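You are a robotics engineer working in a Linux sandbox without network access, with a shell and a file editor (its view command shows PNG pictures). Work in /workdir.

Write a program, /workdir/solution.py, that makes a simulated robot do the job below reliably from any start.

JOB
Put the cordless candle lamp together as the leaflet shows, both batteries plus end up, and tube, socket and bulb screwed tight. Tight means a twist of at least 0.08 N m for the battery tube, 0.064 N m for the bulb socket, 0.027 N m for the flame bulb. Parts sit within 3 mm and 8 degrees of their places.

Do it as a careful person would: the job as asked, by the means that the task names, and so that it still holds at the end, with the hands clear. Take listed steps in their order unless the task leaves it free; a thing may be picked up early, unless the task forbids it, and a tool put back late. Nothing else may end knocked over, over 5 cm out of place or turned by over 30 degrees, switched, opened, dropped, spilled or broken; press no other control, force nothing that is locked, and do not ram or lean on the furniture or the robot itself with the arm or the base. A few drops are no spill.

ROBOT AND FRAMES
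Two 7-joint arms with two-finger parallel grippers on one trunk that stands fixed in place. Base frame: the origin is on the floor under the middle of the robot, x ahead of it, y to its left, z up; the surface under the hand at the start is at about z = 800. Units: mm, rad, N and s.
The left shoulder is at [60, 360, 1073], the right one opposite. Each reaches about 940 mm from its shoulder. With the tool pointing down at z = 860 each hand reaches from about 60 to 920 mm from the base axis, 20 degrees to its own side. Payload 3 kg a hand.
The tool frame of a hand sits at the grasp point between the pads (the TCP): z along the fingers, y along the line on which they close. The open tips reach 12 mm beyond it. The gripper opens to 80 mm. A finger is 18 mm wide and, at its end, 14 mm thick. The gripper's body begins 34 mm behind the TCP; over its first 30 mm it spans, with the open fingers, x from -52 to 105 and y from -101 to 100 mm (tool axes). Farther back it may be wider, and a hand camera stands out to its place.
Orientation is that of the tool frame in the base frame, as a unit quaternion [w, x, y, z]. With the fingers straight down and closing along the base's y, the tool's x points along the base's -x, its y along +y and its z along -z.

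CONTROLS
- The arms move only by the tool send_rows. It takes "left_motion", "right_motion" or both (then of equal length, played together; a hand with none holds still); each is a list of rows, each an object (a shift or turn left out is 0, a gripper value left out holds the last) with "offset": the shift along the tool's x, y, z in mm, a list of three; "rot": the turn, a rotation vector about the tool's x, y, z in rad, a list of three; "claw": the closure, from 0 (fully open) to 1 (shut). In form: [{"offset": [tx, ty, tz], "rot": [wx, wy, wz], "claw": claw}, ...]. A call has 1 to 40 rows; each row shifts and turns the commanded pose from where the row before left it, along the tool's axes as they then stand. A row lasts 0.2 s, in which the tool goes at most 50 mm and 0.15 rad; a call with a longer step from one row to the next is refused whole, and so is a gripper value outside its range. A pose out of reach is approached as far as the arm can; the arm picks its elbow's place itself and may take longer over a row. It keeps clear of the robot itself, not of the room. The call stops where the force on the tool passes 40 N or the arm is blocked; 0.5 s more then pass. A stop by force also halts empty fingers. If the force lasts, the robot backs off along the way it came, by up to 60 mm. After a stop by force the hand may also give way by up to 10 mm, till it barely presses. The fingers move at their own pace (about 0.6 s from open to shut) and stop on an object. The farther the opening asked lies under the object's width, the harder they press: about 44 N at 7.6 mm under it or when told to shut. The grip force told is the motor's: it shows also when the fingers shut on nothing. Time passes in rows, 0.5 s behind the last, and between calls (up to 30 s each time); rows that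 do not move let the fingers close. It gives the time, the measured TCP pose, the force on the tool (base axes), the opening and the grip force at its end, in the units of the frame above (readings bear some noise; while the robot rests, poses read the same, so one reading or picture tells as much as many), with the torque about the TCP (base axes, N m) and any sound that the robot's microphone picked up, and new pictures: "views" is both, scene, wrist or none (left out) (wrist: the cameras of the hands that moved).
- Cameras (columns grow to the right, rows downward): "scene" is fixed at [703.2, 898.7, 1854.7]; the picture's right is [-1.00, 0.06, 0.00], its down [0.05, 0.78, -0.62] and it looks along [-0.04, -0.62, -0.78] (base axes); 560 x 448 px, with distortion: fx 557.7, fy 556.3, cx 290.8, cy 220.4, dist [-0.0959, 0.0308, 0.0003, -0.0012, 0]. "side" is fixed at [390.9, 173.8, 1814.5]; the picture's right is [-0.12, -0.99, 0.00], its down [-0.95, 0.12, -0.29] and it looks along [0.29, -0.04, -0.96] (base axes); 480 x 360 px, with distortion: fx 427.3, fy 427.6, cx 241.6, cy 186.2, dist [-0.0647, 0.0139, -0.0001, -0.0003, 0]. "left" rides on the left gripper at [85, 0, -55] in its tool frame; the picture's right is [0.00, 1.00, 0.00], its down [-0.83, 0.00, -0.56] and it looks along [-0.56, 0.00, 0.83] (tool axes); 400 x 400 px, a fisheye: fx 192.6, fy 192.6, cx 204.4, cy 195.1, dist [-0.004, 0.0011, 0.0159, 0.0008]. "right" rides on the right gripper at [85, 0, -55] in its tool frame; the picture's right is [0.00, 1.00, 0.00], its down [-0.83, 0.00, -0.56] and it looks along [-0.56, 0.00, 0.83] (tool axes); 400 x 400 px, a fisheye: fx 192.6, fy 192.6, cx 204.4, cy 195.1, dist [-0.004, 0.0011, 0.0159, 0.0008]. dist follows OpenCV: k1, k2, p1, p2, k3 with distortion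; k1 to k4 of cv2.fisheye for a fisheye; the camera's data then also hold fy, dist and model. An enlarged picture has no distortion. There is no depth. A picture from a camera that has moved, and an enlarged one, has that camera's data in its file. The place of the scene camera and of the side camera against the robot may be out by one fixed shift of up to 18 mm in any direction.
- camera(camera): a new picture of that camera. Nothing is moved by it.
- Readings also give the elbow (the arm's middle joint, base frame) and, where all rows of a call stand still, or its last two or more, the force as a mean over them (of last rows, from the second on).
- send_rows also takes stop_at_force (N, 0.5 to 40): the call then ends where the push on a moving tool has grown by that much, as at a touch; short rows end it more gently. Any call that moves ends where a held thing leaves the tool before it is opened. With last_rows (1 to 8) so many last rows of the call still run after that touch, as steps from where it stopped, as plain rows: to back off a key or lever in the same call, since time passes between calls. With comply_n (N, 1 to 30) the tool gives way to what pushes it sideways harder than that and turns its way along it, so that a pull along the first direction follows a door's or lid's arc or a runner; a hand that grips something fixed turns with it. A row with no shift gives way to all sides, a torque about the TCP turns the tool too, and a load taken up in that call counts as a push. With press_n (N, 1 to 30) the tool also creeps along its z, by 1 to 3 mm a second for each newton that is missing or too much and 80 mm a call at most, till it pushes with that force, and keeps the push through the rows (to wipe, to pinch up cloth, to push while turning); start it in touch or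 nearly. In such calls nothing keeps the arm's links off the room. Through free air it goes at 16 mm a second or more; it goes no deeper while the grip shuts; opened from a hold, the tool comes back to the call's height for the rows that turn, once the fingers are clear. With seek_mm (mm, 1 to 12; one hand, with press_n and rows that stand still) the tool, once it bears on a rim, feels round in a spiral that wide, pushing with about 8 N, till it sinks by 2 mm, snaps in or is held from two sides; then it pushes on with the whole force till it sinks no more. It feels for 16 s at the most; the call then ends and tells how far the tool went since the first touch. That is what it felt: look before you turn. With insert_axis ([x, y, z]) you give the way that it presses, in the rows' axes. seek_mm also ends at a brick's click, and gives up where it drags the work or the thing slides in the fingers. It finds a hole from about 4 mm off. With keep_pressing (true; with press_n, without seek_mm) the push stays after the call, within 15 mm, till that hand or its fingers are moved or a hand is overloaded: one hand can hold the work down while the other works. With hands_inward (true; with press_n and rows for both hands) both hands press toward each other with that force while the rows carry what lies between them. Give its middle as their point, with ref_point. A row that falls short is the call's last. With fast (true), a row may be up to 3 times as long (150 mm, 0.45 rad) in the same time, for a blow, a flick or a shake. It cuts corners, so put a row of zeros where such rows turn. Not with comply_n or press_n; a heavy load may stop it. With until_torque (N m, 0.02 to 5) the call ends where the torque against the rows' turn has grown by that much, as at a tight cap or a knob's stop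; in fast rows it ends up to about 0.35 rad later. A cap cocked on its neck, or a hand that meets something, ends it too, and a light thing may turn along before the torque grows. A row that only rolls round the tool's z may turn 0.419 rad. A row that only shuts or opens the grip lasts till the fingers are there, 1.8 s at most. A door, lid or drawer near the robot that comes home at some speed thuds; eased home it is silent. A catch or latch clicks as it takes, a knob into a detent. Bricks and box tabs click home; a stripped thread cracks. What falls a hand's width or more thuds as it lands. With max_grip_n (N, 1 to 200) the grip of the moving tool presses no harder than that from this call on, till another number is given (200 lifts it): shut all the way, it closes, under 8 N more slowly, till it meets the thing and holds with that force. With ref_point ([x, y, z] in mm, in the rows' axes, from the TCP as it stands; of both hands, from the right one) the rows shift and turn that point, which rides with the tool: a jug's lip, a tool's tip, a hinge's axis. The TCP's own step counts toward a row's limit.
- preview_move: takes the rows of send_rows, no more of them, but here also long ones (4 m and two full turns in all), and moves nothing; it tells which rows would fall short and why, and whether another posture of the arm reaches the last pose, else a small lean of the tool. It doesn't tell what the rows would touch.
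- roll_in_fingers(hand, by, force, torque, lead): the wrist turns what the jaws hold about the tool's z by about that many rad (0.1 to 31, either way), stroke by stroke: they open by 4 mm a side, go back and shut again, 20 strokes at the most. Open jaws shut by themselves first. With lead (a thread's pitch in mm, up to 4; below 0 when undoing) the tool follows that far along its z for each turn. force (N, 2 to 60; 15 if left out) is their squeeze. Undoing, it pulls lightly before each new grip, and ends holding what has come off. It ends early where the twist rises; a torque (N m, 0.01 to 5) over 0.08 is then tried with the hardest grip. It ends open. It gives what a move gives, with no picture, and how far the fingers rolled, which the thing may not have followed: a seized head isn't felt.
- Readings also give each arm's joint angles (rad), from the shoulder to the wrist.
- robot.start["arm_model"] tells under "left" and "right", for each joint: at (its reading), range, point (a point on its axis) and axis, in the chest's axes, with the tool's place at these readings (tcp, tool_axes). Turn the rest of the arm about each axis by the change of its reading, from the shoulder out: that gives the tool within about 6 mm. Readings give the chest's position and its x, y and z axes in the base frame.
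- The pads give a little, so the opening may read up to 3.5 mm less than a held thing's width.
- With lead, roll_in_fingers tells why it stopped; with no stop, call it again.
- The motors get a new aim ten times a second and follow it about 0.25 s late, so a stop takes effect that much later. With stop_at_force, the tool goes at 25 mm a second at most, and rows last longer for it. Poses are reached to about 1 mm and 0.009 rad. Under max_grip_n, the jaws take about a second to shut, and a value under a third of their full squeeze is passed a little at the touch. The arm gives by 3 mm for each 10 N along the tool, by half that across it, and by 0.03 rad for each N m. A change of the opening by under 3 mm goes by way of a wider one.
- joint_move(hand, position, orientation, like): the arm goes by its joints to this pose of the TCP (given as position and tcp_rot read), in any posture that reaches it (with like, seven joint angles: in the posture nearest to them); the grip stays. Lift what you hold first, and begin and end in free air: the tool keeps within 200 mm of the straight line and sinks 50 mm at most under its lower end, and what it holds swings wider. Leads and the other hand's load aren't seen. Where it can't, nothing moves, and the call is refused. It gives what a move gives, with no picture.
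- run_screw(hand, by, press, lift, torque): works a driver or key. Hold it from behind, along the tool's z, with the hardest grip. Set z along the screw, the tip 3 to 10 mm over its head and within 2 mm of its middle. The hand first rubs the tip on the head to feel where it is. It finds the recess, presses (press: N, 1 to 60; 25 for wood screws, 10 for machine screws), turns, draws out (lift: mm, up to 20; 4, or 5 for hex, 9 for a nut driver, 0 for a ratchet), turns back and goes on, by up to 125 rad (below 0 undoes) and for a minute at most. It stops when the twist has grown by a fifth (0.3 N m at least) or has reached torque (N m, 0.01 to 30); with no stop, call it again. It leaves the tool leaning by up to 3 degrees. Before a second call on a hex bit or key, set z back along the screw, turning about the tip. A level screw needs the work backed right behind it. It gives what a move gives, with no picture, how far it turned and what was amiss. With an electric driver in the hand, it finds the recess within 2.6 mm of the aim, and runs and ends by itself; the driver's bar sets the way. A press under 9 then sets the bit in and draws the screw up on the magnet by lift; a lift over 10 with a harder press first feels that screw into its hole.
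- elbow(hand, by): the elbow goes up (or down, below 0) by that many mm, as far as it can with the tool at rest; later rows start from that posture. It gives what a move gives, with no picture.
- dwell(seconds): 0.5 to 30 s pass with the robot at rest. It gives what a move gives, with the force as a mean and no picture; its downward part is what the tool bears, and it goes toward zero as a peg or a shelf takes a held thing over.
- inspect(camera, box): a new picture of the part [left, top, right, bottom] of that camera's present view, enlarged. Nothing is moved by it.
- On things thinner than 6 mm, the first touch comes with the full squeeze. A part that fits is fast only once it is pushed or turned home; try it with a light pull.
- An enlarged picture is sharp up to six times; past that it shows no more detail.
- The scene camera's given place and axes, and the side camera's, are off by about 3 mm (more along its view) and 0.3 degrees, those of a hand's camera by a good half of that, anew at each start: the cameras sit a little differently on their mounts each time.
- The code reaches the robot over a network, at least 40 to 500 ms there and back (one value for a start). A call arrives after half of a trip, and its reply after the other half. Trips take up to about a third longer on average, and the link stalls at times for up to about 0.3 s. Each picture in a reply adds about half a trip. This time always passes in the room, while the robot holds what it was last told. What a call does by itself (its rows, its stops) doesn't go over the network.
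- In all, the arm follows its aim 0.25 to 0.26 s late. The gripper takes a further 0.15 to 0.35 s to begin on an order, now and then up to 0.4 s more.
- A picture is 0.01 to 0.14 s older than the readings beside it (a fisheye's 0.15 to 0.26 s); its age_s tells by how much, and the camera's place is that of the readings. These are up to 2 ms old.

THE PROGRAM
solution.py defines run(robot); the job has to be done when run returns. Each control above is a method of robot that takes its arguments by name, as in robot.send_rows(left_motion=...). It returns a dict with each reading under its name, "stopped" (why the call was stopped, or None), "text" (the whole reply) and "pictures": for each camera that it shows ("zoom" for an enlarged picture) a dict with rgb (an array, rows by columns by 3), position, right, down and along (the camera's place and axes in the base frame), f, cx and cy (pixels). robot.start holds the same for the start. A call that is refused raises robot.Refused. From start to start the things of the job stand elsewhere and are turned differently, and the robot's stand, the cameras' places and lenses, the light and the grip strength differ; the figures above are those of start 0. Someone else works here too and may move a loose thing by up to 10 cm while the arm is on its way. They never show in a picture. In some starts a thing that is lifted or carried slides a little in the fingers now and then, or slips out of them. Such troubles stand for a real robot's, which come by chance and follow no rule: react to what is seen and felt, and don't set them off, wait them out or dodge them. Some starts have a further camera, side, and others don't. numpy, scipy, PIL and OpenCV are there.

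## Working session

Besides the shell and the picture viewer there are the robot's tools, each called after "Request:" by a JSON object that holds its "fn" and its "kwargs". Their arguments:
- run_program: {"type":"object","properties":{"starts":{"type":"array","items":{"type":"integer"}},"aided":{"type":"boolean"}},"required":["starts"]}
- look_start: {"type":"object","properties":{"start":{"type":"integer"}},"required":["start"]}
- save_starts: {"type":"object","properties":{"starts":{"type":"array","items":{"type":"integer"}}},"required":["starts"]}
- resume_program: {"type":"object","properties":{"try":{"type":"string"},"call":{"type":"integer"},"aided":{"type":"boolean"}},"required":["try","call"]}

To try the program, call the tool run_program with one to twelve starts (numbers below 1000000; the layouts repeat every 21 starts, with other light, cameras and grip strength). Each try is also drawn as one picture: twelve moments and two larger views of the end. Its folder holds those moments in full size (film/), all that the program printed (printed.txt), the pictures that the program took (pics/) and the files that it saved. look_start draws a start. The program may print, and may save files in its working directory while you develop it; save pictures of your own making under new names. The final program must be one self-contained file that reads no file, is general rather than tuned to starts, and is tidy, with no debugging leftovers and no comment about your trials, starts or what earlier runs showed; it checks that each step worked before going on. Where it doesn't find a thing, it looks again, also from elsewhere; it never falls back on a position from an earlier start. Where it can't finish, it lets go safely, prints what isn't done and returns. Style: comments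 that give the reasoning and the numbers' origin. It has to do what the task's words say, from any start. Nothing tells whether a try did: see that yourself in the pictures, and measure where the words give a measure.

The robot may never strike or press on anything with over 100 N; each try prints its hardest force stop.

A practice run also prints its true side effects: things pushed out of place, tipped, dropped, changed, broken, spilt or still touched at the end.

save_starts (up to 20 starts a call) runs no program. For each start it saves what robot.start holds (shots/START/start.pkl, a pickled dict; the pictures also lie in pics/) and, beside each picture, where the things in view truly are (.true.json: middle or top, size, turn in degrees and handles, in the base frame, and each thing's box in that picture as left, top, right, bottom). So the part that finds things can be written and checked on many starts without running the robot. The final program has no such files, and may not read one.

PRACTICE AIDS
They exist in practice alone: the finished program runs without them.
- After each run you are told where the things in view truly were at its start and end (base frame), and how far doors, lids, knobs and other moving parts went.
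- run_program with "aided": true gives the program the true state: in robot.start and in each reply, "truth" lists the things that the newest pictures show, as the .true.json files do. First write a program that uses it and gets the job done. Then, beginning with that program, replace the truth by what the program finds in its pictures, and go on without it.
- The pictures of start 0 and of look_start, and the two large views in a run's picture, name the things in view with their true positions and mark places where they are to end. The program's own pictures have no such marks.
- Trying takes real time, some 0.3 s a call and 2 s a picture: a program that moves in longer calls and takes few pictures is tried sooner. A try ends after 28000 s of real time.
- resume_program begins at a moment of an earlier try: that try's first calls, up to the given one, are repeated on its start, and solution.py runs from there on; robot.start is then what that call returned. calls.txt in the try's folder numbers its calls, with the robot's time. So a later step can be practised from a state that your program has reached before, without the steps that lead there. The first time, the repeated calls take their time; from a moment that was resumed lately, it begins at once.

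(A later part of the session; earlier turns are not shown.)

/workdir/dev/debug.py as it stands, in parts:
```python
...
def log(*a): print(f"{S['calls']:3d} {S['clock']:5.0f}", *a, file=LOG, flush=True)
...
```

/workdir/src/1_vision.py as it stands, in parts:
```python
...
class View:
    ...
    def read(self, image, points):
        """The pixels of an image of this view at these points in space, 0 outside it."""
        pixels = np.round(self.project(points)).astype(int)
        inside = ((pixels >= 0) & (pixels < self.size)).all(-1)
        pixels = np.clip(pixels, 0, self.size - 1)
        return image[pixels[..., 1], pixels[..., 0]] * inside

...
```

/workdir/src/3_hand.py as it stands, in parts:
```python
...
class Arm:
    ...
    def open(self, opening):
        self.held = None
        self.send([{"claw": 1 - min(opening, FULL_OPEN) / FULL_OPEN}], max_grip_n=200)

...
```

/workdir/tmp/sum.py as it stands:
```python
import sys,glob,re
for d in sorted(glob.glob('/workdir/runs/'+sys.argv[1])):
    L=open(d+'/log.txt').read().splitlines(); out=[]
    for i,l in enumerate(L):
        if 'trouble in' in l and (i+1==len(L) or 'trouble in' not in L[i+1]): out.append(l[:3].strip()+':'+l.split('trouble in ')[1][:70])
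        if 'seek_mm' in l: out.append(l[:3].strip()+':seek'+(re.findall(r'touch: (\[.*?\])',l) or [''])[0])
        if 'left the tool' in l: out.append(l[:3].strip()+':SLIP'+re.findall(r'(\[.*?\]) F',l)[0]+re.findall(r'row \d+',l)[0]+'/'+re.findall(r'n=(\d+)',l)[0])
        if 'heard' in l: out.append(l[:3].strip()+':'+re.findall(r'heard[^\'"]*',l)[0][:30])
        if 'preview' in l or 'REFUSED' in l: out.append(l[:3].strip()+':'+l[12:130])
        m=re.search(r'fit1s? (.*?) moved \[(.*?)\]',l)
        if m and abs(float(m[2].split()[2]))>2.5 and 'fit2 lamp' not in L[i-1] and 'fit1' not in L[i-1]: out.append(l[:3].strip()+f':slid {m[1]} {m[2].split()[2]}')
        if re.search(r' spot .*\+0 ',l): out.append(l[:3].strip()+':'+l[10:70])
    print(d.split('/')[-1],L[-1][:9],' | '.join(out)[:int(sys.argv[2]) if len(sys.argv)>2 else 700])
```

Request:
{"fn": "run_program", "kwargs": {"starts": [42,44,46,47], "aided": true}}

```text
start 42: the program ran to its end; ended at 730 s after 355 calls; force stops 0; side effects: none; picture: runs/024_start42/film.png
truly, at the start (base frame, mm): weighted lamp foot middle [712.0, 7.0, 820.0], turned -61.0 degrees; battery middle [801.0, -183.0, 825.0], turned -78.0 degrees; battery middle [627.0, 112.0, 825.0], turned 124.0 degrees; candle sleeve middle [652.0, -123.0, 848.0], turned -138.0 degrees; holly ring middle [731.0, 353.0, 808.0], turned 167.0 degrees; battery tube middle [871.0, -24.0, 860.0], turned 111.0 degrees; bulb socket middle [633.0, 164.0, 811.0], turned 15.0 degrees; flame bulb middle [844.0, -326.0, 829.0], turned 154.0 degrees; drilled parts block middle [730.0, -250.0, 810.0], turned -90.0 degrees
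truly, at the end (base frame, mm): weighted lamp foot middle [711.0, 14.0, 820.0], turned -80.0 degrees; battery middle [712.0, 14.0, 873.0], turned -27.0 degrees; battery middle [712.0, 14.0, 923.0], turned 140.0 degrees; candle sleeve middle [712.0, 14.0, 892.0], turned -141.0 degrees; holly ring middle [712.0, 13.0, 852.0], turned 95.0 degrees; battery tube middle [711.0, 14.0, 890.0], turned 9.0 degrees; bulb socket middle [711.0, 14.0, 954.0], turned -14.0 degrees; flame bulb middle [711.0, 14.0, 984.0], turned 170.0 degrees
truly, parts that move: top wrapping sideboard drawer slides from 0 (shut) to 308 (open) mm: 0 at the start, 0 to 0 on the way, 0 at the end; middle wrapping sideboard drawer slides from 0 (shut) to 308 (open) mm: 0 at the start, 0 to 0 on the way, 0 at the end
Step 3, attempt 1: dropped on purpose.
Step 4, attempt 1: dropped on purpose.
Step 8, attempt 1: dropped on purpose.
The lamp is together.
robot time 730 s, calls 355, real 752 s

start 44: the program ran to its end; ended at 910 s after 505 calls; force stops 0; side effects: none; picture: runs/024_start44/film.png
truly, at the start (base frame, mm): weighted lamp foot middle [726.0, 51.0, 820.0], turned -175.0 degrees; battery middle [662.0, -234.0, 825.0], turned -30.0 degrees; battery middle [820.0, -226.0, 825.0], turned -5.0 degrees; candle sleeve middle [767.0, -52.0, 848.0], turned -21.0 degrees; holly ring middle [723.0, 359.0, 808.0], turned 109.0 degrees; battery tube middle [636.0, 74.0, 860.0], turned -145.0 degrees; bulb socket middle [647.0, 176.0, 811.0], turned 56.0 degrees; flame bulb middle [684.0, -64.0, 829.0], turned 52.0 degrees; drilled parts block middle [730.0, -200.0, 810.0], turned -90.0 degrees; leaflet middle [889.0, 320.0, 933.0], turned -90.0 degrees
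truly, at the end (base frame, mm): weighted lamp foot middle [732.0, 52.0, 820.0], turned 173.0 degrees; battery middle [732.0, 52.0, 923.0], turned -161.0 degrees; battery middle [732.0, 52.0, 873.0], turned 77.0 degrees; candle sleeve middle [731.0, 52.0, 892.0], turned 86.0 degrees; holly ring middle [731.0, 52.0, 852.0], turned 54.0 degrees; battery tube middle [732.0, 52.0, 890.0], turned -156.0 degrees; bulb socket middle [732.0, 52.0, 954.0], turned 38.0 degrees; flame bulb middle [732.0, 52.0, 984.0], turned 52.0 degrees
truly, parts that move: top wrapping sideboard drawer slides from 0 (shut) to 308 (open) mm: 0 at the start, 0 to 0 on the way, 0 at the end; right wrapping sideboard door turns from 0 (shut) to 108 (open) degrees: 0 at the start, 0 to 0 on the way, 0 at the end; middle wrapping sideboard drawer slides from 0 (shut) to 308 (open) mm: 0 at the start, 0 to 0 on the way, 0 at the end
Step 3, attempt 1: dropped on purpose.
Step 4, attempt 1: dropped on purpose.
Step 4, attempt 2: the battery does not go on.
Step 4, attempt 3: the battery cannot be set on the lamp as it is held.
Step 4, attempt 4: the right arm has no free way to [741.  47. 992.].
Step 4, attempt 5: the right arm has no free way to [741.  47. 992.].
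Step 4, attempt 6: the right arm has no free way to [741.  47. 992.].
Step 4, attempt 7: the right arm has no free way to [741.  47. 992.].
Step 4, attempt 8: the battery is not where it was.
Step 8, attempt 1: dropped on purpose.
The lamp is together.
robot time 910 s, calls 505, real 910 s

start 46: the program ran to its end; ended at 723 s after 331 calls; force stops 0; side effects: none; picture: runs/024_start46/film.png
truly, at the start (base frame, mm): weighted lamp foot middle [607.0, -9.0, 820.0], turned 171.0 degrees; battery middle [693.0, -164.0, 825.0], turned -8.0 degrees; battery middle [568.0, -209.0, 825.0], turned -63.0 degrees; candle sleeve middle [645.0, -126.0, 848.0], turned 120.0 degrees; holly ring middle [725.0, -43.0, 808.0], turned -116.0 degrees; battery tube middle [851.0, -251.0, 860.0], turned 152.0 degrees; bulb socket middle [644.0, 299.0, 811.0], turned -10.0 degrees; flame bulb middle [838.0, -164.0, 829.0], turned -108.0 degrees; drilled parts block middle [680.0, -300.0, 810.0], turned -90.0 degrees; leaflet middle [811.0, 246.0, 933.0], turned -90.0 degrees
truly, at the end (base frame, mm): weighted lamp foot middle [614.0, -7.0, 820.0], turned 147.0 degrees; battery middle [614.0, -7.0, 873.0], turned 54.0 degrees; battery middle [614.0, -7.0, 923.0], turned -148.0 degrees; candle sleeve middle [613.0, -7.0, 892.0], turned 118.0 degrees; holly ring middle [613.0, -7.0, 852.0], turned -142.0 degrees; battery tube middle [614.0, -7.0, 890.0], turned -178.0 degrees; bulb socket middle [614.0, -7.0, 954.0], turned -82.0 degrees; flame bulb middle [614.0, -7.0, 984.0], turned -53.0 degrees; drilled parts block middle [680.0, -300.0, 810.0], turned -90.0 degrees; tissue box middle [729.0, 601.0, 836.0], turned -72.0 degrees
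truly, parts that move: top wrapping sideboard drawer slides from 0 (shut) to 308 (open) mm: 0 at the start, 0 to 0 on the way, 0 at the end; right wrapping sideboard door turns from 0 (shut) to 108 (open) degrees: 0 at the start, 0 to 0 on the way, 0 at the end; middle wrapping sideboard drawer slides from 0 (shut) to 308 (open) mm: 0 at the start, 0 to 0 on the way, 0 at the end
Step 3, attempt 1: dropped on purpose.
Step 4, attempt 1: dropped on purpose.
Step 8, attempt 1: dropped on purpose.
The lamp is together.
robot time 723 s, calls 331, real 729 s

start 47: the program ran to its end; ended at 648 s after 322 calls; force stops 0; side effects: none; picture: runs/024_start47/film.png
truly, at the start (base frame, mm): weighted lamp foot middle [694.0, -79.0, 820.0], turned 140.0 degrees; battery middle [607.0, -380.0, 825.0], turned 35.0 degrees; battery middle [757.0, -235.0, 825.0], turned 28.0 degrees; candle sleeve middle [598.0, -8.0, 848.0], turned -86.0 degrees; holly ring middle [582.0, -133.0, 808.0], turned -93.0 degrees; battery tube middle [578.0, 98.0, 860.0], turned -167.0 degrees; bulb socket middle [641.0, 187.0, 811.0], turned 104.0 degrees; flame bulb middle [597.0, -206.0, 829.0], turned 53.0 degrees; leaflet middle [787.0, 229.0, 933.0], turned -88.0 degrees; drilled parts block middle [680.0, -300.0, 810.0], turned -90.0 degrees
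truly, at the end (base frame, mm): weighted lamp foot middle [697.0, -79.0, 820.0], turned 149.0 degrees; battery middle [697.0, -78.0, 923.0], turned 10.0 degrees; battery middle [696.0, -78.0, 873.0], turned 84.0 degrees; candle sleeve middle [697.0, -79.0, 892.0], turned -94.0 degrees; holly ring middle [697.0, -78.0, 852.0], turned -81.0 degrees; battery tube middle [697.0, -79.0, 890.0], turned -175.0 degrees; bulb socket middle [697.0, -79.0, 954.0], turned -5.0 degrees; flame bulb middle [697.0, -79.0, 984.0], turned 79.0 degrees; drilled parts block middle [680.0, -300.0, 810.0], turned -90.0 degrees; tissue box middle [729.0, 602.0, 836.0], turned -72.0 degrees
truly, parts that move: top wrapping sideboard drawer slides from 0 (shut) to 308 (open) mm: 0 at the start, 0 to 0 on the way, 0 at the end; right wrapping sideboard door turns from 0 (shut) to 108 (open) degrees: 0 at the start, 0 to 0 on the way, 0 at the end; middle wrapping sideboard drawer slides from 0 (shut) to 308 (open) mm: 0 at the start, 0 to 0 on the way, 0 at the end
Step 3, attempt 1: dropped on purpose.
Step 4, attempt 1: dropped on purpose.
Step 8, attempt 1: dropped on purpose.
The lamp is together.
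robot time 648 s, calls 322, real 646 s
```

```bash
cd /workdir; for s in 42 44 46 47; do echo == $s; grep -E "TRUTH" runs/024_start$s/log.txt | cut -c1-200; done; python tmp/sum.py '024*'; awk '/SABOTAGE/{n++} n==2' runs/024_start44/log.txt | grep -vE "spot (foot|lamp|candle|holly|bulb|flame)" | cut -c1-230 | head -90
```

```text
== 42
 90   196 TRUTH [('battery', [801.0, -183.0, 825.0], 0), ('battery', [657.0, 107.0, 807.0], 90)]
160   335 TRUTH [('battery', [713.0, 12.0, 873.0], 0), ('battery', [748.0, 202.0, 807.0], 90)]
293   608 TRUTH [('flame bulb', [844.0, -327.0, 829.0], 0)]
== 44
 74   149 TRUTH [('battery', [662.0, -234.0, 825.0], 0), ('battery', [820.0, -226.0, 825.0], 0)]
126   239 TRUTH [('battery', [670.0, -254.0, 807.0], 90), ('battery', [730.0, 52.0, 873.0], 0)]
443   788 TRUTH [('flame bulb', [685.0, -65.0, 829.0], 0)]
== 46
 81   190 TRUTH [('battery', [693.0, -164.0, 825.0], 0), ('battery', [593.0, -214.0, 807.0], 90)]
135   301 TRUTH [('battery', [612.0, -9.0, 873.0], 0), ('battery', [593.0, -213.0, 807.0], 90)]
269   587 TRUTH [('flame bulb', [838.0, -164.0, 829.0], 0)]
== 47
 74   152 TRUTH [('battery', [599.0, -368.0, 807.0], 90), ('battery', [757.0, -235.0, 825.0], 0)]
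126   241 TRUTH [('battery', [600.0, -368.0, 807.0], 90), ('battery', [694.0, -78.0, 873.0], 0)]
260   522 TRUTH [('flame bulb', [597.0, -206.0, 829.0], 0)]
024_start42 355   730 90:add dropped on purpose | 160:add dropped on purpose | 214:seek | 255:seek[-1.1, -2.8, -3.5] | 293:add dropped on purpose
024_start44 505   910 74:add dropped on purpose | 126:add dropped on purpose | 156:slid battery 9.6 | 160:seek[-0.7, -1.7, 0.3] | 161:add the battery does not go on | 161:add the battery cannot be set on the lamp as it is held | 196:. preview right hand would fall short: row 12, 13, 14 (row 12: joint 1 at its end (1 is at the shoulder); short by 21. | 197:. preview right hand would fall short: row 12, 13, 14, 15 (row 12: joint 1 at its end (1 is at the shoulder); short by | 198:. preview right hand would fall short: row 14, 15, 16 (row 14: joint 1 at its end (1 is at the shoulder); short by 34. | 199:. preview right hand would fall short: row 12, 13, 14, 15 (row 12: joint 1 at its end (1 is at the shoulder); shor
024_start46 331   723 81:add dropped on purpose | 135:add dropped on purpose | 269:add dropped on purpose
024_start47 322   648 74:add dropped on purpose | 126:add dropped on purpose | 220:seek[-0.4, 0.5, -4.2] | 260:add dropped on purpose
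121   231 SABOTAGE battery
122   233   . r n=6  [ 662.  -234.1  893.4] F [-0.5  0.5 -1. ] Tz 0.02 w 13.0 j 0.47 0.44 -0.28 1.97 0.17 0.75 -0.28 sw 0.11 
123   235   . r n=1 {'max_grip_n': 200} [ 662.  -234.2  893.3] F [ 0.2 -0.5  0. ] Tz 0.01 w 70.2 j 0.47 0.44 -0.28 1.97 0.17 0.75 -0.28 sw 0.11 
125   239   . r n=7  [ 662.3 -234.5  943.4] F [-0.2 -0.2 -0.3] Tz -0.02 w 70.2 j 0.47 0.36 -0.29 1.95 0.13 0.85 -0.26 sw 0.11 
126   239 TRUTH [('battery', [670.0, -254.0, 807.0], 90), ('battery', [730.0, 52.0, 873.0], 0)]
126   239 ! trouble in add dropped on purpose
126   239 > survey
128   244   . r n=16 {'views': 'wrist'} [ 730.2 -329.3 1130.9] F [-0.3  0.  -1.5] Tz -0.04 w 79.9 j 0.36 0.34 -0.38 1.49 0.13 1.27 -0.03 sw 0.15 
132   248   . r n=13 {'views': 'wrist'} [ 709.9  -89.2 1129.9] F [-0.2  0.   0.5] Tz 0.02 w 79.9 j 0.62 0.47 -0.30 1.30 0.11 1.34 0.34 sw 0.14 
136   252   . r n=18  [ 449.  -479.6 1129.8] F [ 0.2 -0.8 -0.9] Tz -0.01 w 79.9 j 0.36 -0.57 -0.56 2.38 -0.30 1.26 -0.02 sw -0.38 
138   257   . l n=18 {'views': 'wrist'} [ 710.2  109.9 1130.4] F [-1.   0.9 -0.4] Tz 0.01 w 79.2 j 0.21 0.43 0.21 1.35 -0.12 1.32 0.43 sw 0.09 
142   261   . l n=13 {'views': 'wrist'} [ 700.1  349.3 1130.2] F [ 0.7 -0.2  0.3] Tz 0.00 w 79.2 j -0.07 0.22 0.09 1.65 -0.02 1.22 0.03 sw 0.04 
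144   261 spot battery in v30+7 0.14 [ 668.6 -257.3  800. ] [0.0, 0.0, 1.0] err [-1.4 -3.3 18. ] tilt 0/90
144   261 spot battery in v30+7 0.85 [ 657.9 -231.3  807.1] [0.38, -0.92, 0.0] err [-2.5 -0.4  0.1] tilt 90/90
144   261 > add battery
144   261 > fetch battery
144   261 > pick_up right battery cost 220 [668.52, -254.62, 814.53, 0.08, 0.34, 2.92] -> None
146   277   . l n=14  [ 449.7  479.8 1130.9] F [-0.6 -0.5  0.1] Tz 0.01 w 79.2 j -0.21 -0.47 -0.08 2.39 -0.04 1.22 -0.26 sw 0.05 
148   284   . r n=30 {'views': 'wrist'} [ 668.7 -254.8  989.7] F [-0.4 -0.3  0.6] Tz 0.02 w 70.2 j 0.58 0.55 -0.56 1.54 0.37 1.48 -2.98 sw 0.30 
149   287   . r n=9  [ 668.7 -254.7  841.3] F [-0.1 -0.5 -0.5] Tz 0.00 w 70.2 j 0.54 0.75 -0.48 1.62 0.47 1.22 -3.06 sw 0.33 
150   287 #15 v39 fit2s battery moved [3.4 0.8 0. ] s=0.42 like=0.56/1.00 err [-0.3 -0.1  0.1] tilt 90/90 local [ -0.  -21.8  36.6] -70.2
151   289   . r n=4  [ 670.9 -253.6  831.1] F [0.4 0.2 0.4] Tz 0.03 w 70.2 j 0.53 0.77 -0.48 1.61 0.49 1.21 -3.02 sw 0.35 
152   291   . r n=10 {'stop_at_force': 4.0} [ 671.  -253.7  814.5] F [ 0.6 -0.4  1. ] Tz 0.05 w 70.2 j 0.52 0.80 -0.46 1.61 0.50 1.18 -3.02 sw 0.35 
153   294   . r n=1 {'max_grip_n': 30.0} [ 670.7 -253.8  814.5] F [ 0.1  0.1 -0.6] Tz 0.00 w 13.2 j 0.52 0.80 -0.46 1.61 0.50 1.18 -3.02 sw 0.34 
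153   294 > insert right battery
155   302   . r n=31  [739.1  45.2 989.7] F [ 0.4 -0.7 -0.2] Tz -0.01 w 13.2 j 1.45 1.17 -1.15 1.47 -0.34 0.62 -1.46 sw 0.98 
156   302 #16 v40 fit1 battery moved [ 0.  -0.   9.6] s=0.67 like=0.64/0.81 err [-0.4  0.5 -0.4] tilt 0/0 local [-12.6  -0.   12.4] -70.2
156   302 #17 v40 fit1s battery moved [-0.4  0.2  8.9] s=0.66 like=0.62/0.82 err [-0.4  0.5 -1. ] tilt 1/0 local [-13.4  -0.   12.2] -71.3
156   302 #18 v40 fit2 lamp moved [0.4 0.8 0. ] s=0.46 like=0.66/0.75 err [-0.4 -0.3  0. ] tilt 0/0 local [-182.2   -1.3   54.2] -70.0
157   305   . r n=5  [723.2  54.8 973.5] F [-1.1  0.1 -0.2] Tz 0.00 w 13.2 j 1.49 1.19 -1.14 1.50 -0.34 0.63 -1.43 sw 0.99 
158   306   . r n=3  [723.   55.  969.4] F [ 0.8 -0.3  0.3] Tz 0.02 w 13.2 j 1.49 1.20 -1.14 1.49 -0.35 0.63 -1.42 sw 1.01 
159   308   . r n=10 {'stop_at_force': 4.0} [722.6  55.5 962.6] F [-0.6 -0.1  1.4] Tz -0.01 w 13.2 j 1.49 1.21 -1.14 1.49 -0.35 0.63 -1.41 sw 1.01 ["stopped in row 7 (right hand): the force on the tool changed by as much as was as
160   326   . r n=2 {'press_n': 6, 'seek_mm': 3} [722.2  54.  963. ] F [1.6 1.2 4. ] Tz 0.06 w 13.2 j 1.47 1.18 -1.11 1.49 -0.40 0.65 -1.38 sw 0.97 ['the right tool went since the first touch: [-0.7, -1.7, 0.3]']
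161   327   . r n=4  [721.5  53.1 975.3] F [-0.4 -0.1  0.1] Tz 0.03 w 13.2 j 1.48 1.16 -1.12 1.49 -0.41 0.65 -1.39 sw 0.96 
161   327 ! trouble in insert the battery does not go on
161   327 ! trouble in add the battery does not go on
161   327 > add battery
161   327 > insert right battery
161   327 ! trouble in insert the battery cannot be set on the lamp as it is held
161   327 ! trouble in add the battery cannot be set on the lamp as it is held
161   327 > put_aside right
161   327 > set_down right battery
163   336   . r n=40  [ 663.2 -149.6  843.7] F [-0.7  0.4 -1.1] Tz -0.01 w 13.2 j 1.00 0.65 -0.61 2.03 0.99 0.35 -0.69 sw 0.39 
164   338   . r n=4  [ 662.6 -150.3  828. ] F [-0.1 -0.1 -0.6] Tz -0.01 w 13.2 j 0.96 0.68 -0.57 2.02 1.02 0.32 -0.72 sw 0.39 
165   342   . r n=24 {'stop_at_force': 4.0} [ 663.2 -150.3  814.5] F [ 0.4  0.9 -0.1] Tz -0.01 w 13.2 j 0.94 0.70 -0.54 2.00 1.04 0.30 -0.74 sw 0.37 ["stopped in row 18 (right hand): the force on the tool changed by as much as was
166   343   . r n=1 {'max_grip_n': 200} [ 663.2 -150.2  814.5] F [-0.2 -0.7  0.2] Tz 0.00 w 34.1 j 0.94 0.70 -0.54 2.00 1.04 0.30 -0.74 sw 0.37 
167   345   . r n=5  [ 662.6 -150.3  841.6] F [ 0.1  0.1 -0.1] Tz 0.02 w 34.1 j 0.98 0.65 -0.59 2.04 0.98 0.34 -0.69 sw 0.38 
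168   345 #19 v41 fit2s battery moved [-1.  -0.3  0. ] s=0.58 like=0.50/1.00 err [-0.  -0.1  0.1] tilt 90/90 local [-3.3 -0.1 37.6] -70.5
168   345 > survey
170   350   . r n=19 {'views': 'wrist'} [ 728.4 -290.7 1130.3] F [0.1 0.5 0.6] Tz -0.01 w 80.0 j 0.91 0.54 -1.06 1.48 0.48 1.34 -0.17 sw 0.51 
174   354   . r n=13 {'views': 'wrist'} [ 710.1  -50.4 1129.8] F [-0.1  0.6  0.8] Tz -0.01 w 80.0 j 1.05 0.70 -0.95 1.18 0.55 1.45 0.19 sw 0.61 
178   359   . r n=19  [ 449.5 -479.  1129.8] F [-0.4  0.1  0.7] Tz -0.01 w 80.0 j 0.89 -0.88 -0.91 2.35 -0.66 1.46 0.29 sw -0.88 
180   363   . l n=17 {'views': 'wrist'} [ 710.4  151.  1129.6] F [ 0.4 -0.5 -0.1] Tz -0.05 w 79.2 j 0.11 0.38 0.26 1.43 -0.12 1.29 0.37 sw 0.10 
184   367   . l n=13 {'views': 'wrist'} [ 699.7  390.  1130.6] F [-0.1  0.6 -0.2] Tz 0.00 w 79.2 j -0.15 0.22 0.12 1.64 -0.02 1.22 -0.03 sw 0.04 
186   367 spot battery in v42+7 0.05 [ 693.9 -140.6  800. ] [0.0, 0.0, 1.0] err [39.9 12.4 18. ] tilt 0/90
186   367 spot battery in v42+7 0.83 [ 677.1 -144.1  807.1] [-0.93, -0.36, 0.0] err [-0.2 -0.2  0.1] tilt 90/90
186   367 > add battery
186   367 > fetch battery
186   367 > pick_up right battery cost 31 [652.82, -153.57, 814.53, 0.13, -0.33, 0.37] -> None
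188   380   . l n=14  [ 449.7  479.2 1130.5] F [-0.5  0.4  0.2] Tz 0.02 w 79.2 j -0.26 -0.47 -0.03 2.39 -0.02 1.22 -0.28 sw 0.01 
190   385   . r n=17 {'views': 'wrist'} [ 652.1 -153.3  990. ] F [ 0.3 -0.2  0. ] Tz -0.01 w 34.1 j 2.35 -0.49 -1.98 2.10 -0.77 0.60 0.47 sw -0.46 
191   388   . r n=9  [ 652.5 -153.2  840.8] F [ 0.1  0.8 -1. ] Tz -0.01 w 34.1 j 2.54 -0.81 -2.23 2.04 -1.31 0.51 0.81 sw -0.63 
192   388 #20 v51 fit2s battery moved [ 0.9 -0.6  0. ] s=0.60 like=0.38/1.00 err [0.3 0.3 0.1] tilt 90/90 local [-13.9  -1.6  40.7] -70.3
193   390   . r n=4  [ 653.  -152.9  830.7] F [-0.2 -0.2 -0.4] Tz 0.00 w 34.1 j 2.57 -0.82 -2.26 2.03 -1.35 0.50 0.90 sw -0.62 
194   392   . r n=9 {'stop_at_force': 4.0} [ 652.1 -153.3  814.7] F [0.7 0.2 3.1] Tz 0.01 w 34.1 j 2.55 -0.89 -2.24 2.01 -1.42 0.54 0.93 sw -0.68 
195   394   . r n=1 {'max_grip_n': 30.0} [ 652.2 -153.2  814.7] F [-0.5 -0.1  2.1] Tz 0.04 w 13.1 j 2.55 -0.89 -2.24 2.01 -1.43 0.53 0.94 sw -0.68 
195   394 > insert right battery
196   394   . preview right hand would fall short: row 12, 13, 14 (row 12: joint 1 at its end (1 is at the shoulder); short by 21.0 mm and 0.244 rad; another posture of the arm reaches the last pose)
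197   394   . preview right hand would fall short: row 12, 13, 14, 15 (row 12: joint 1 at its end (1 is at the shoulder); short by 9.0 mm and 0.14 rad; another posture of the arm reaches the last pose)
198   394   . preview right hand would fall short: row 14, 15, 16 (row 14: joint 1 at its end (1 is at the shoulder); short by 34.0 mm and 0.297 rad; another posture of the arm reaches the last pose)
199   394   . preview right hand would fall short: row 12, 13, 14, 15 (row 12: joint 1 at its end (1 is at the shoulder); short by 14.0 mm and 0.157 rad; another posture of the arm reaches the last pose)
200   394   . preview right hand would fall short: row 12, 13, 14, 15, 16 (row 12: joint 1 at its end (1 is at the shoulder); short by 6.0 mm and 0.087 rad; another posture of the arm reaches the last pose)
201   394   . preview right hand would fall short: row 14, 15, 16, 17 (row 14: joint 1 at its end (1 is at the shoulder); short by 25.0 mm and 0.227 rad; another posture of the arm reaches the last pose)
202   394   . preview right hand would fall short: row 12, 13, 14, 15 (row 12: joint 1 at its end (1 is at the shoulder); short by 24.0 mm and 0.279 rad; another posture of the arm reaches the last pose)
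203   394   . preview right hand would fall short: row 13, 14, 15, 16, 17 (row 13: joint 1 at its end (1 is at the shoulder); short by 17.0 mm and 0.262 rad; another posture of the arm reaches the last pose)
204   394   . preview right hand would fall short: row 14, 15, 16, 17, 18 (row 14: joint 1 at its end (1 is at the shoulder); short by 8.0 mm and 0.07 rad; another posture of the arm reaches the last pose)
205   394   . preview right hand would fall short: row 13, 14, 15, 16, 17 (row 13: joint 1 at its end (1 is at the shoulder); short by 20.0 mm and 0.227 rad; another posture of the arm reaches the last pose)
206   394   . preview right hand would fall short: row 9, 10, 11, 12, 13, 14, 15, 16, 17, 18 (row 9: joint 1 at its end (1 is at the shoulder); short by 13.0 mm and 0.157 rad; another posture of the arm reaches the last po
207   394   . preview right hand would fall short: row 14, 15, 16, 17, 18, 19 (row 14: joint 1 at its end (1 is at the shoulder); short by 5.0 mm and 0.052 rad; another posture of the arm reaches the last pose)
207   394 ! trouble in insert the right arm has no free way to [741.  47. 992.]
207   394 ! trouble in add the right arm has no free way to [741.  47. 992.]
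207   394 > add battery
207   394 > insert right battery
208   394   . preview right hand would fall short: row 12, 13, 14 (row 12: joint 1 at its end (1 is at the shoulder); short by 21.0 mm and 0.244 rad; another posture of the arm reaches the last pose)
209   394   . preview right hand would fall short: row 12, 13, 14, 15 (row 12: joint 1 at its end (1 is at the shoulder); short by 9.0 mm and 0.14 rad; another posture of the arm reaches the last pose)
210   394   . preview right hand would fall short: row 14, 15, 16 (row 14: joint 1 at its end (1 is at the shoulder); short by 34.0 mm and 0.297 rad; another posture of the arm reaches the last pose)
211   394   . preview right hand would fall short: row 12, 13, 14, 15 (row 12: joint 1 at its end (1 is at the shoulder); short by 14.0 mm and 0.157 rad; another posture of the arm reaches the last pose)
212   394   . preview right hand would fall short: row 12, 13, 14, 15, 16 (row 12: joint 1 at its end (1 is at the shoulder); short by 6.0 mm and 0.087 rad; another posture of the arm reaches the last pose)
213   394   . preview right hand would fall short: row 14, 15, 16, 17 (row 14: joint 1 at its end (1 is at the shoulder); short by 25.0 mm and 0.227 rad; another posture of the arm reaches the last pose)
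214   394   . preview right hand would fall short: row 12, 13, 14, 15 (row 12: joint 1 at its end (1 is at the shoulder); short by 24.0 mm and 0.279 rad; another posture of the arm reaches the last pose)
```

```bash
cd /workdir; python - <<'EOF'
import pickle,glob,re,numpy as np
s=pickle.load(open('shots/3/start.pkl','rb'))
for k in ('left','right'): print(k,s['arm_model'][k]['range'],s['arm_model'][k]['at'])
for d in sorted(glob.glob('runs/02[1-4]*')):
    L=open(d+'/log.txt').read().splitlines()
    for side in 'lr':
        J=[[float(x) for x in m.split()] for l in L if f' . {side} n=' in l for m in re.findall(r' j (.*?) sw',l)]
        if J: J=np.array(J); print(d[5:],side,len(J),'j3:',' '.join(f'{x:.1f}' for x in J[::max(len(J)//24,1),2]))
EOF
```

```text
left [[-2.86234, 2.86234], [-1.72788, 1.72788], [-2.86234, 2.86234], [0.10472, 3.03687], [-2.86234, 2.86234], [-0.57596, 3.12414], [-3.64774, 2.07694]] [0.21363, -0.04416, 0.0939, 2.07869, 0.00454, 1.10671, 0.30491]
right [[-2.86234, 2.86234], [-1.72788, 1.72788], [-2.86234, 2.86234], [0.10472, 3.03687], [-2.86234, 2.86234], [-0.57596, 3.12414], [-3.64774, 2.07694]] [-0.00506, -0.35936, 0.06074, 2.33298, 0.02321, 1.16745, 0.04311]Traceback (most recent call last):
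  File "<stdin>", line 5, in <module>
FileNotFoundError: [Errno 2] No such file or directory: 'runs/021_start71/log.txt'
```

```bash
cd /workdir; awk '/SABOTAGE/{n++} n==2' runs/024_start44/log.txt | grep -vE "spot (foot|lamp|candle|holly|bulb|flame)|preview" | cut -c1-200 | sed -n '75,150p'
```

```text
219   394 > set_down right battery
221   403   . r n=19  [ 653.3 -153.7  844.2] F [-1.  -0.1 -1.2] Tz -0.01 w 13.1 j 2.50 -0.84 -2.18 2.04 -1.35 0.56 0.87 sw -0.68 
222   405   . r n=4  [ 652.9 -153.6  829.4] F [ 0.   0.4 -0.3] Tz -0.02 w 13.1 j 2.52 -0.87 -2.21 2.02 -1.39 0.55 0.90 sw -0.68 
223   409   . r n=24 {'stop_at_force': 4.0} [ 653.3 -153.6  814.7] F [0.3 0.5 1. ] Tz -0.01 w 13.1 j 2.55 -0.89 -2.25 2.00 -1.42 0.53 0.92 sw -0.67 ["stopped in row 19 (right hand): the force on the t
224   411   . r n=1 {'max_grip_n': 200} [ 653.4 -153.5  814.7] F [-0.1  0.4  0.3] Tz 0.00 w 33.9 j 2.55 -0.89 -2.25 2.00 -1.42 0.53 0.92 sw -0.67 
225   412   . r n=5  [ 653.1 -153.6  841. ] F [-0.3  1.1 -0.3] Tz 0.01 w 33.9 j 2.51 -0.85 -2.19 2.03 -1.36 0.55 0.88 sw -0.67 
226   412 #21 v52 fit2s battery moved [0.6 2.  0. ] s=0.62 like=0.40/1.00 err [0.5 0.2 0.1] tilt 90/90 local [-14.9   1.4  41.4] -70.1
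226   412 > survey
228   418   . r n=21 {'views': 'wrist'} [ 741.6 -356.7 1129.8] F [ 0.8 -0.1  0.2] Tz 0.03 w 80.2 j 2.28 -0.71 -1.88 1.41 -0.69 1.44 0.37 sw -0.78 
232   422   . r n=13 {'views': 'wrist'} [ 722.  -117.  1129.7] F [0.4 0.3 0.4] Tz -0.02 w 80.2 j 2.75 -0.78 -1.94 1.25 -0.75 1.51 0.70 sw -0.81 
236   427   . r n=18  [ 449.9 -480.1 1130. ] F [0.9 0.  0.8] Tz -0.01 w 80.2 j 1.01 -1.00 -0.95 2.33 -0.76 1.55 0.37 sw -1.04 
238   432   . l n=19 {'views': 'wrist'} [ 722.2   83.6 1129.5] F [ 0.3 -0.4  0.1] Tz 0.01 w 79.2 j 0.17 0.53 0.34 1.21 -0.20 1.38 0.49 sw 0.19 
242   436   . l n=13 {'views': 'wrist'} [ 711.9  323.3 1129.6] F [-0.4  0.1 -0.1] Tz -0.02 w 79.2 j -0.15 0.27 0.23 1.59 -0.07 1.24 0.10 sw 0.07 
244   436 spot battery in v53+7 0.01 [717.3 325.8 800. ] [0.0, 0.0, 1.0] err [-12.7 273.8 -48. ] tilt 0/0
244   436 spot battery in v53+7 0.82 [ 677.9 -142.1  807.1] [-0.93, -0.36, 0.0] err [-0.4 -0.1  0.1] tilt 90/90
244   436 > add battery
244   436 > fetch battery
244   436 > pick_up right battery cost 31 [653.65, -151.52, 814.53, 0.13, -0.33, 0.37] -> None
246   451   . l n=15  [ 449.4  479.3 1129.8] F [ 0.2 -0.1  0.1] Tz -0.02 w 79.2 j -0.36 -0.47 0.05 2.39 0.02 1.22 -0.32 sw -0.03 
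248   456   . r n=17 {'views': 'wrist'} [ 654.1 -152.2  988.8] F [ 0.4 -1.3 -0.8] Tz 0.01 w 34.6 j 2.24 -0.73 -1.80 2.06 -1.06 0.77 0.62 sw -0.73 
249   458   . r n=9  [ 654.2 -151.9  841.4] F [ 0.7  0.2 -0.3] Tz 0.00 w 34.6 j 2.47 -0.90 -2.14 2.02 -1.38 0.59 0.83 sw -0.73 
250   458 #22 v62 fit2s battery moved [ 0.9 -1.2  0. ] s=0.60 like=0.40/1.00 err [ 0.2 -0.4  0.1] tilt 90/90 local [-13.2  -1.   41. ] -70.3
251   461   . r n=4  [ 654.5 -152.1  830.1] F [-0.8 -0.7 -0.1] Tz -0.01 w 34.6 j 2.50 -0.90 -2.17 2.02 -1.43 0.58 0.92 sw -0.73 
252   463   . r n=9 {'stop_at_force': 4.0} [ 653.4 -151.6  814.6] F [-0.3  0.9  1.5] Tz 0.00 w 34.7 j 2.52 -0.93 -2.20 2.00 -1.47 0.57 0.94 sw -0.72 
253   465   . r n=1 {'max_grip_n': 30.0} [ 653.8 -152.5  814.5] F [-0.4  0.2  0. ] Tz -0.01 w 12.4 j 2.52 -0.93 -2.20 2.00 -1.46 0.57 0.93 sw -0.73 
253   465 > insert right battery
265   465 ! trouble in insert the right arm has no free way to [741.  47. 992.]
265   465 ! trouble in add the right arm has no free way to [741.  47. 992.]
265   465 > add battery
265   465 > insert right battery
277   465 ! trouble in insert the right arm has no free way to [741.  47. 992.]
277   465 ! trouble in add the right arm has no free way to [741.  47. 992.]
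277   465 > put_aside right
277   465 > set_down right battery
279   474   . r n=19  [ 653.7 -154.2  844.4] F [-0.7  0.3  0.1] Tz -0.02 w 12.8 j 2.47 -0.88 -2.15 2.03 -1.39 0.59 0.88 sw -0.74 
280   476   . r n=4  [ 653.3 -153.7  829.6] F [-0.8 -0.7 -0.8] Tz 0.01 w 12.8 j 2.50 -0.90 -2.17 2.02 -1.43 0.58 0.91 sw -0.72 
281   480   . r n=25 {'stop_at_force': 4.0} [ 653.7 -154.   814.6] F [ 0.5 -0.2  0.8] Tz 0.00 w 12.8 j 2.51 -0.93 -2.20 2.00 -1.46 0.57 0.93 sw -0.73 ["stopped in row 18 (right hand): the force on the
282   481   . r n=1 {'max_grip_n': 200} [ 653.7 -154.   814.6] F [-0.1  0.2  0.3] Tz -0.01 w 33.6 j 2.51 -0.93 -2.20 2.00 -1.46 0.57 0.93 sw -0.73 
283   483   . r n=5  [ 653.6 -153.8  841.1] F [-0.8  0.6  0.7] Tz 0.02 w 33.6 j 2.47 -0.89 -2.15 2.03 -1.41 0.59 0.89 sw -0.72 
284   483 #23 v63 fit2s battery moved [0.1 1.1 0. ] s=0.61 like=0.39/1.00 err [0.1 0.3 0.1] tilt 90/90 local [-13.9   1.5  41. ] -70.0
284   483 > survey
286   488   . r n=21 {'views': 'wrist'} [ 677.8 -373.7 1130.4] F [ 0.6 -0.1 -0.5] Tz -0.02 w 79.9 j 1.94 -0.64 -1.64 1.70 -0.68 1.37 0.39 sw -0.74 
290   492   . r n=13 {'views': 'wrist'} [ 657.5 -134.  1130. ] F [-0.2 -0.2 -0.5] Tz -0.04 w 79.9 j 2.44 -0.62 -1.76 1.62 -0.66 1.38 0.75 sw -0.69 
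294   497   . r n=17  [ 449.4 -478.9 1129.8] F [ 0.7 -0.7 -0.1] Tz -0.01 w 79.9 j 1.05 -1.06 -0.96 2.33 -0.80 1.59 0.41 sw -1.11 
296   501   . l n=18 {'views': 'wrist'} [ 656.4   64.6 1129.8] F [ 0.3 -0.1 -0.2] Tz -0.01 w 79.2 j 0.05 0.34 0.50 1.51 -0.20 1.28 0.57 sw 0.19 
300   505   . l n=13 {'views': 'wrist'} [ 646.1  305.9 1129.4] F [-0.7  0.1 -0.4] Tz 0.00 w 79.2 j -0.23 0.05 0.34 1.87 -0.03 1.16 0.11 sw 0.03 
302   505 spot battery in v64+7 0.04 [ 686.6 -121.8  800. ] [0.0, 0.0, 1.0] err [31.6 30.2 18. ] tilt 0/90
302   505 spot battery in v64+7 0.81 [ 678.4 -142.7  807.1] [-0.94, -0.35, 0.0] err [-0.   0.5  0.1] tilt 90/90
302   505 > add battery
302   505 > fetch battery
302   505 > pick_up right battery cost 31 [654.03, -151.88, 814.53, 0.12, -0.33, 0.36] -> None
304   520   . l n=14  [ 449.8  480.1 1130.1] F [-0.1 -0.8  0. ] Tz 0.00 w 79.2 j -0.43 -0.47 0.12 2.40 0.06 1.22 -0.35 sw -0.06 
306   525   . r n=17 {'views': 'wrist'} [ 653.2 -151.4  989.8] F [ 0.6 -0.4 -0.5] Tz 0.00 w 34.5 j 2.22 -0.81 -1.74 2.05 -1.15 0.84 0.68 sw -0.82 
307   527   . r n=9  [ 654.9 -151.1  841.1] F [-0.4 -0.7  0.1] Tz 0.03 w 34.5 j 2.43 -0.96 -2.08 2.02 -1.45 0.66 0.86 sw -0.81 
308   527 #24 v73 fit2s battery moved [-2.6  1.6  0. ] s=0.02 like=0.01/1.00 err [43.2 85.2  0.1] tilt 90/90 local [-10.    1.8  39.8] -70.2
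308   527 ! trouble in pick_up the battery is not where it was
308   527 ! trouble in fetch the battery is not where it was
308   527 ! trouble in add the battery is not where it was
308   527 > survey
310   533   . r n=20 {'views': 'wrist'} [ 745.9 -312.1 1129.7] F [-0.1 -0.2 -0.5] Tz 0.02 w 80.0 j 2.35 -0.80 -1.80 1.36 -0.80 1.50 0.47 sw -0.87 
314   537   . r n=13 {'views': 'wrist'} [ 726.8  -72.8 1130.3] F [ 0.5 -0.1 -0.1] Tz 0.01 w 80.0 j 2.86 -1.01 -1.70 1.09 -1.07 1.68 0.81 sw -1.15 
318   542   . r n=19  [ 448.6 -478.6 1130.4] F [ 0.3 -0.1  0.1] Tz 0.00 w 80.0 j 1.26 -1.34 -0.96 2.29 -0.98 1.83 0.57 sw -1.47 
320   546   . l n=18 {'views': 'wrist'} [ 727.   127.4 1129.1] F [-0.7  0.1  1. ] Tz 0.02 w 79.2 j 0.00 0.50 0.47 1.28 -0.25 1.35 0.46 sw 0.24 
324   550   . l n=13 {'views': 'wrist'} [ 716.   367.2 1129.9] F [ 0.1 -0.5  0.1] Tz 0.00 w 79.2 j -0.36 0.29 0.41 1.57 -0.13 1.25 0.07 sw 0.14 
326   550 spot battery in v74+7 0.17 [ 604.  -243.4  800. ] [0.0, 0.0, 1.0] err [-6.  -6.4 18. ] tilt 0/90
326   550 spot battery in v74+7 0.75 [ 622.3 -216.5  807.1] [-0.55, -0.83, 0.0] err [-1.5 -0.3  0.1] tilt 90/90
326   550 > add battery
326   550 > fetch battery
326   550 > pick_up right battery cost 31 [607.94, -238.16, 814.53, 0.29, -0.19, 0.99] -> None
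328   563   . l n=14  [ 449.8  480.4 1129.8] F [-0.1 -0.6  0. ] Tz -0.02 w 79.2 j -0.54 -0.48 0.21 2.39 0.10 1.22 -0.39 sw -0.13 
330   568   . r n=17 {'views': 'wrist'} [ 606.8 -238.5  988.8] F [0.3 0.8 0.3] Tz 0.00 w 34.4 j 1.88 -1.45 -1.43 2.21 -1.38 1.26 -0.03 sw -1.51 
331   570   . r n=9  [ 607.2 -239.   841. ] F [-0.8 -0.7 -0.4] Tz -0.02 w 34.4 j 1.93 -1.42 -1.78 2.21 -1.57 0.96 -0.01 sw -1.37 
332   570 #25 v83 fit2s battery moved [ 1.7 -0.1  0. ] s=0.51 like=0.26/1.00 err [-0.1 -0.2  0.1] tilt 90/90 local [-14.9  -1.9  41.2] -70.2
333   573   . r n=4  [ 608.6 -238.1  829.8] F [-0.4 -0.7  0.1] Tz -0.02 w 34.4 j 1.94 -1.42 -1.80 2.20 -1.59 0.95 0.01 sw -1.36 
334   575   . r n=9 {'stop_at_force': 4.0} [ 609.  -238.2  814.5] F [0.3 1.1 1.2] Tz 0.02 w 34.4 j 1.95 -1.44 -1.84 2.18 -1.62 0.93 0.01 sw -1.34 
335   577   . r n=1 {'max_grip_n': 30.0} [ 609.  -238.4  814.5] F [-0.8  0.   2.3] Tz 0.03 w 13.3 j 1.95 -1.44 -1.84 2.18 -1.62 0.93 0.01 sw -1.34 
```

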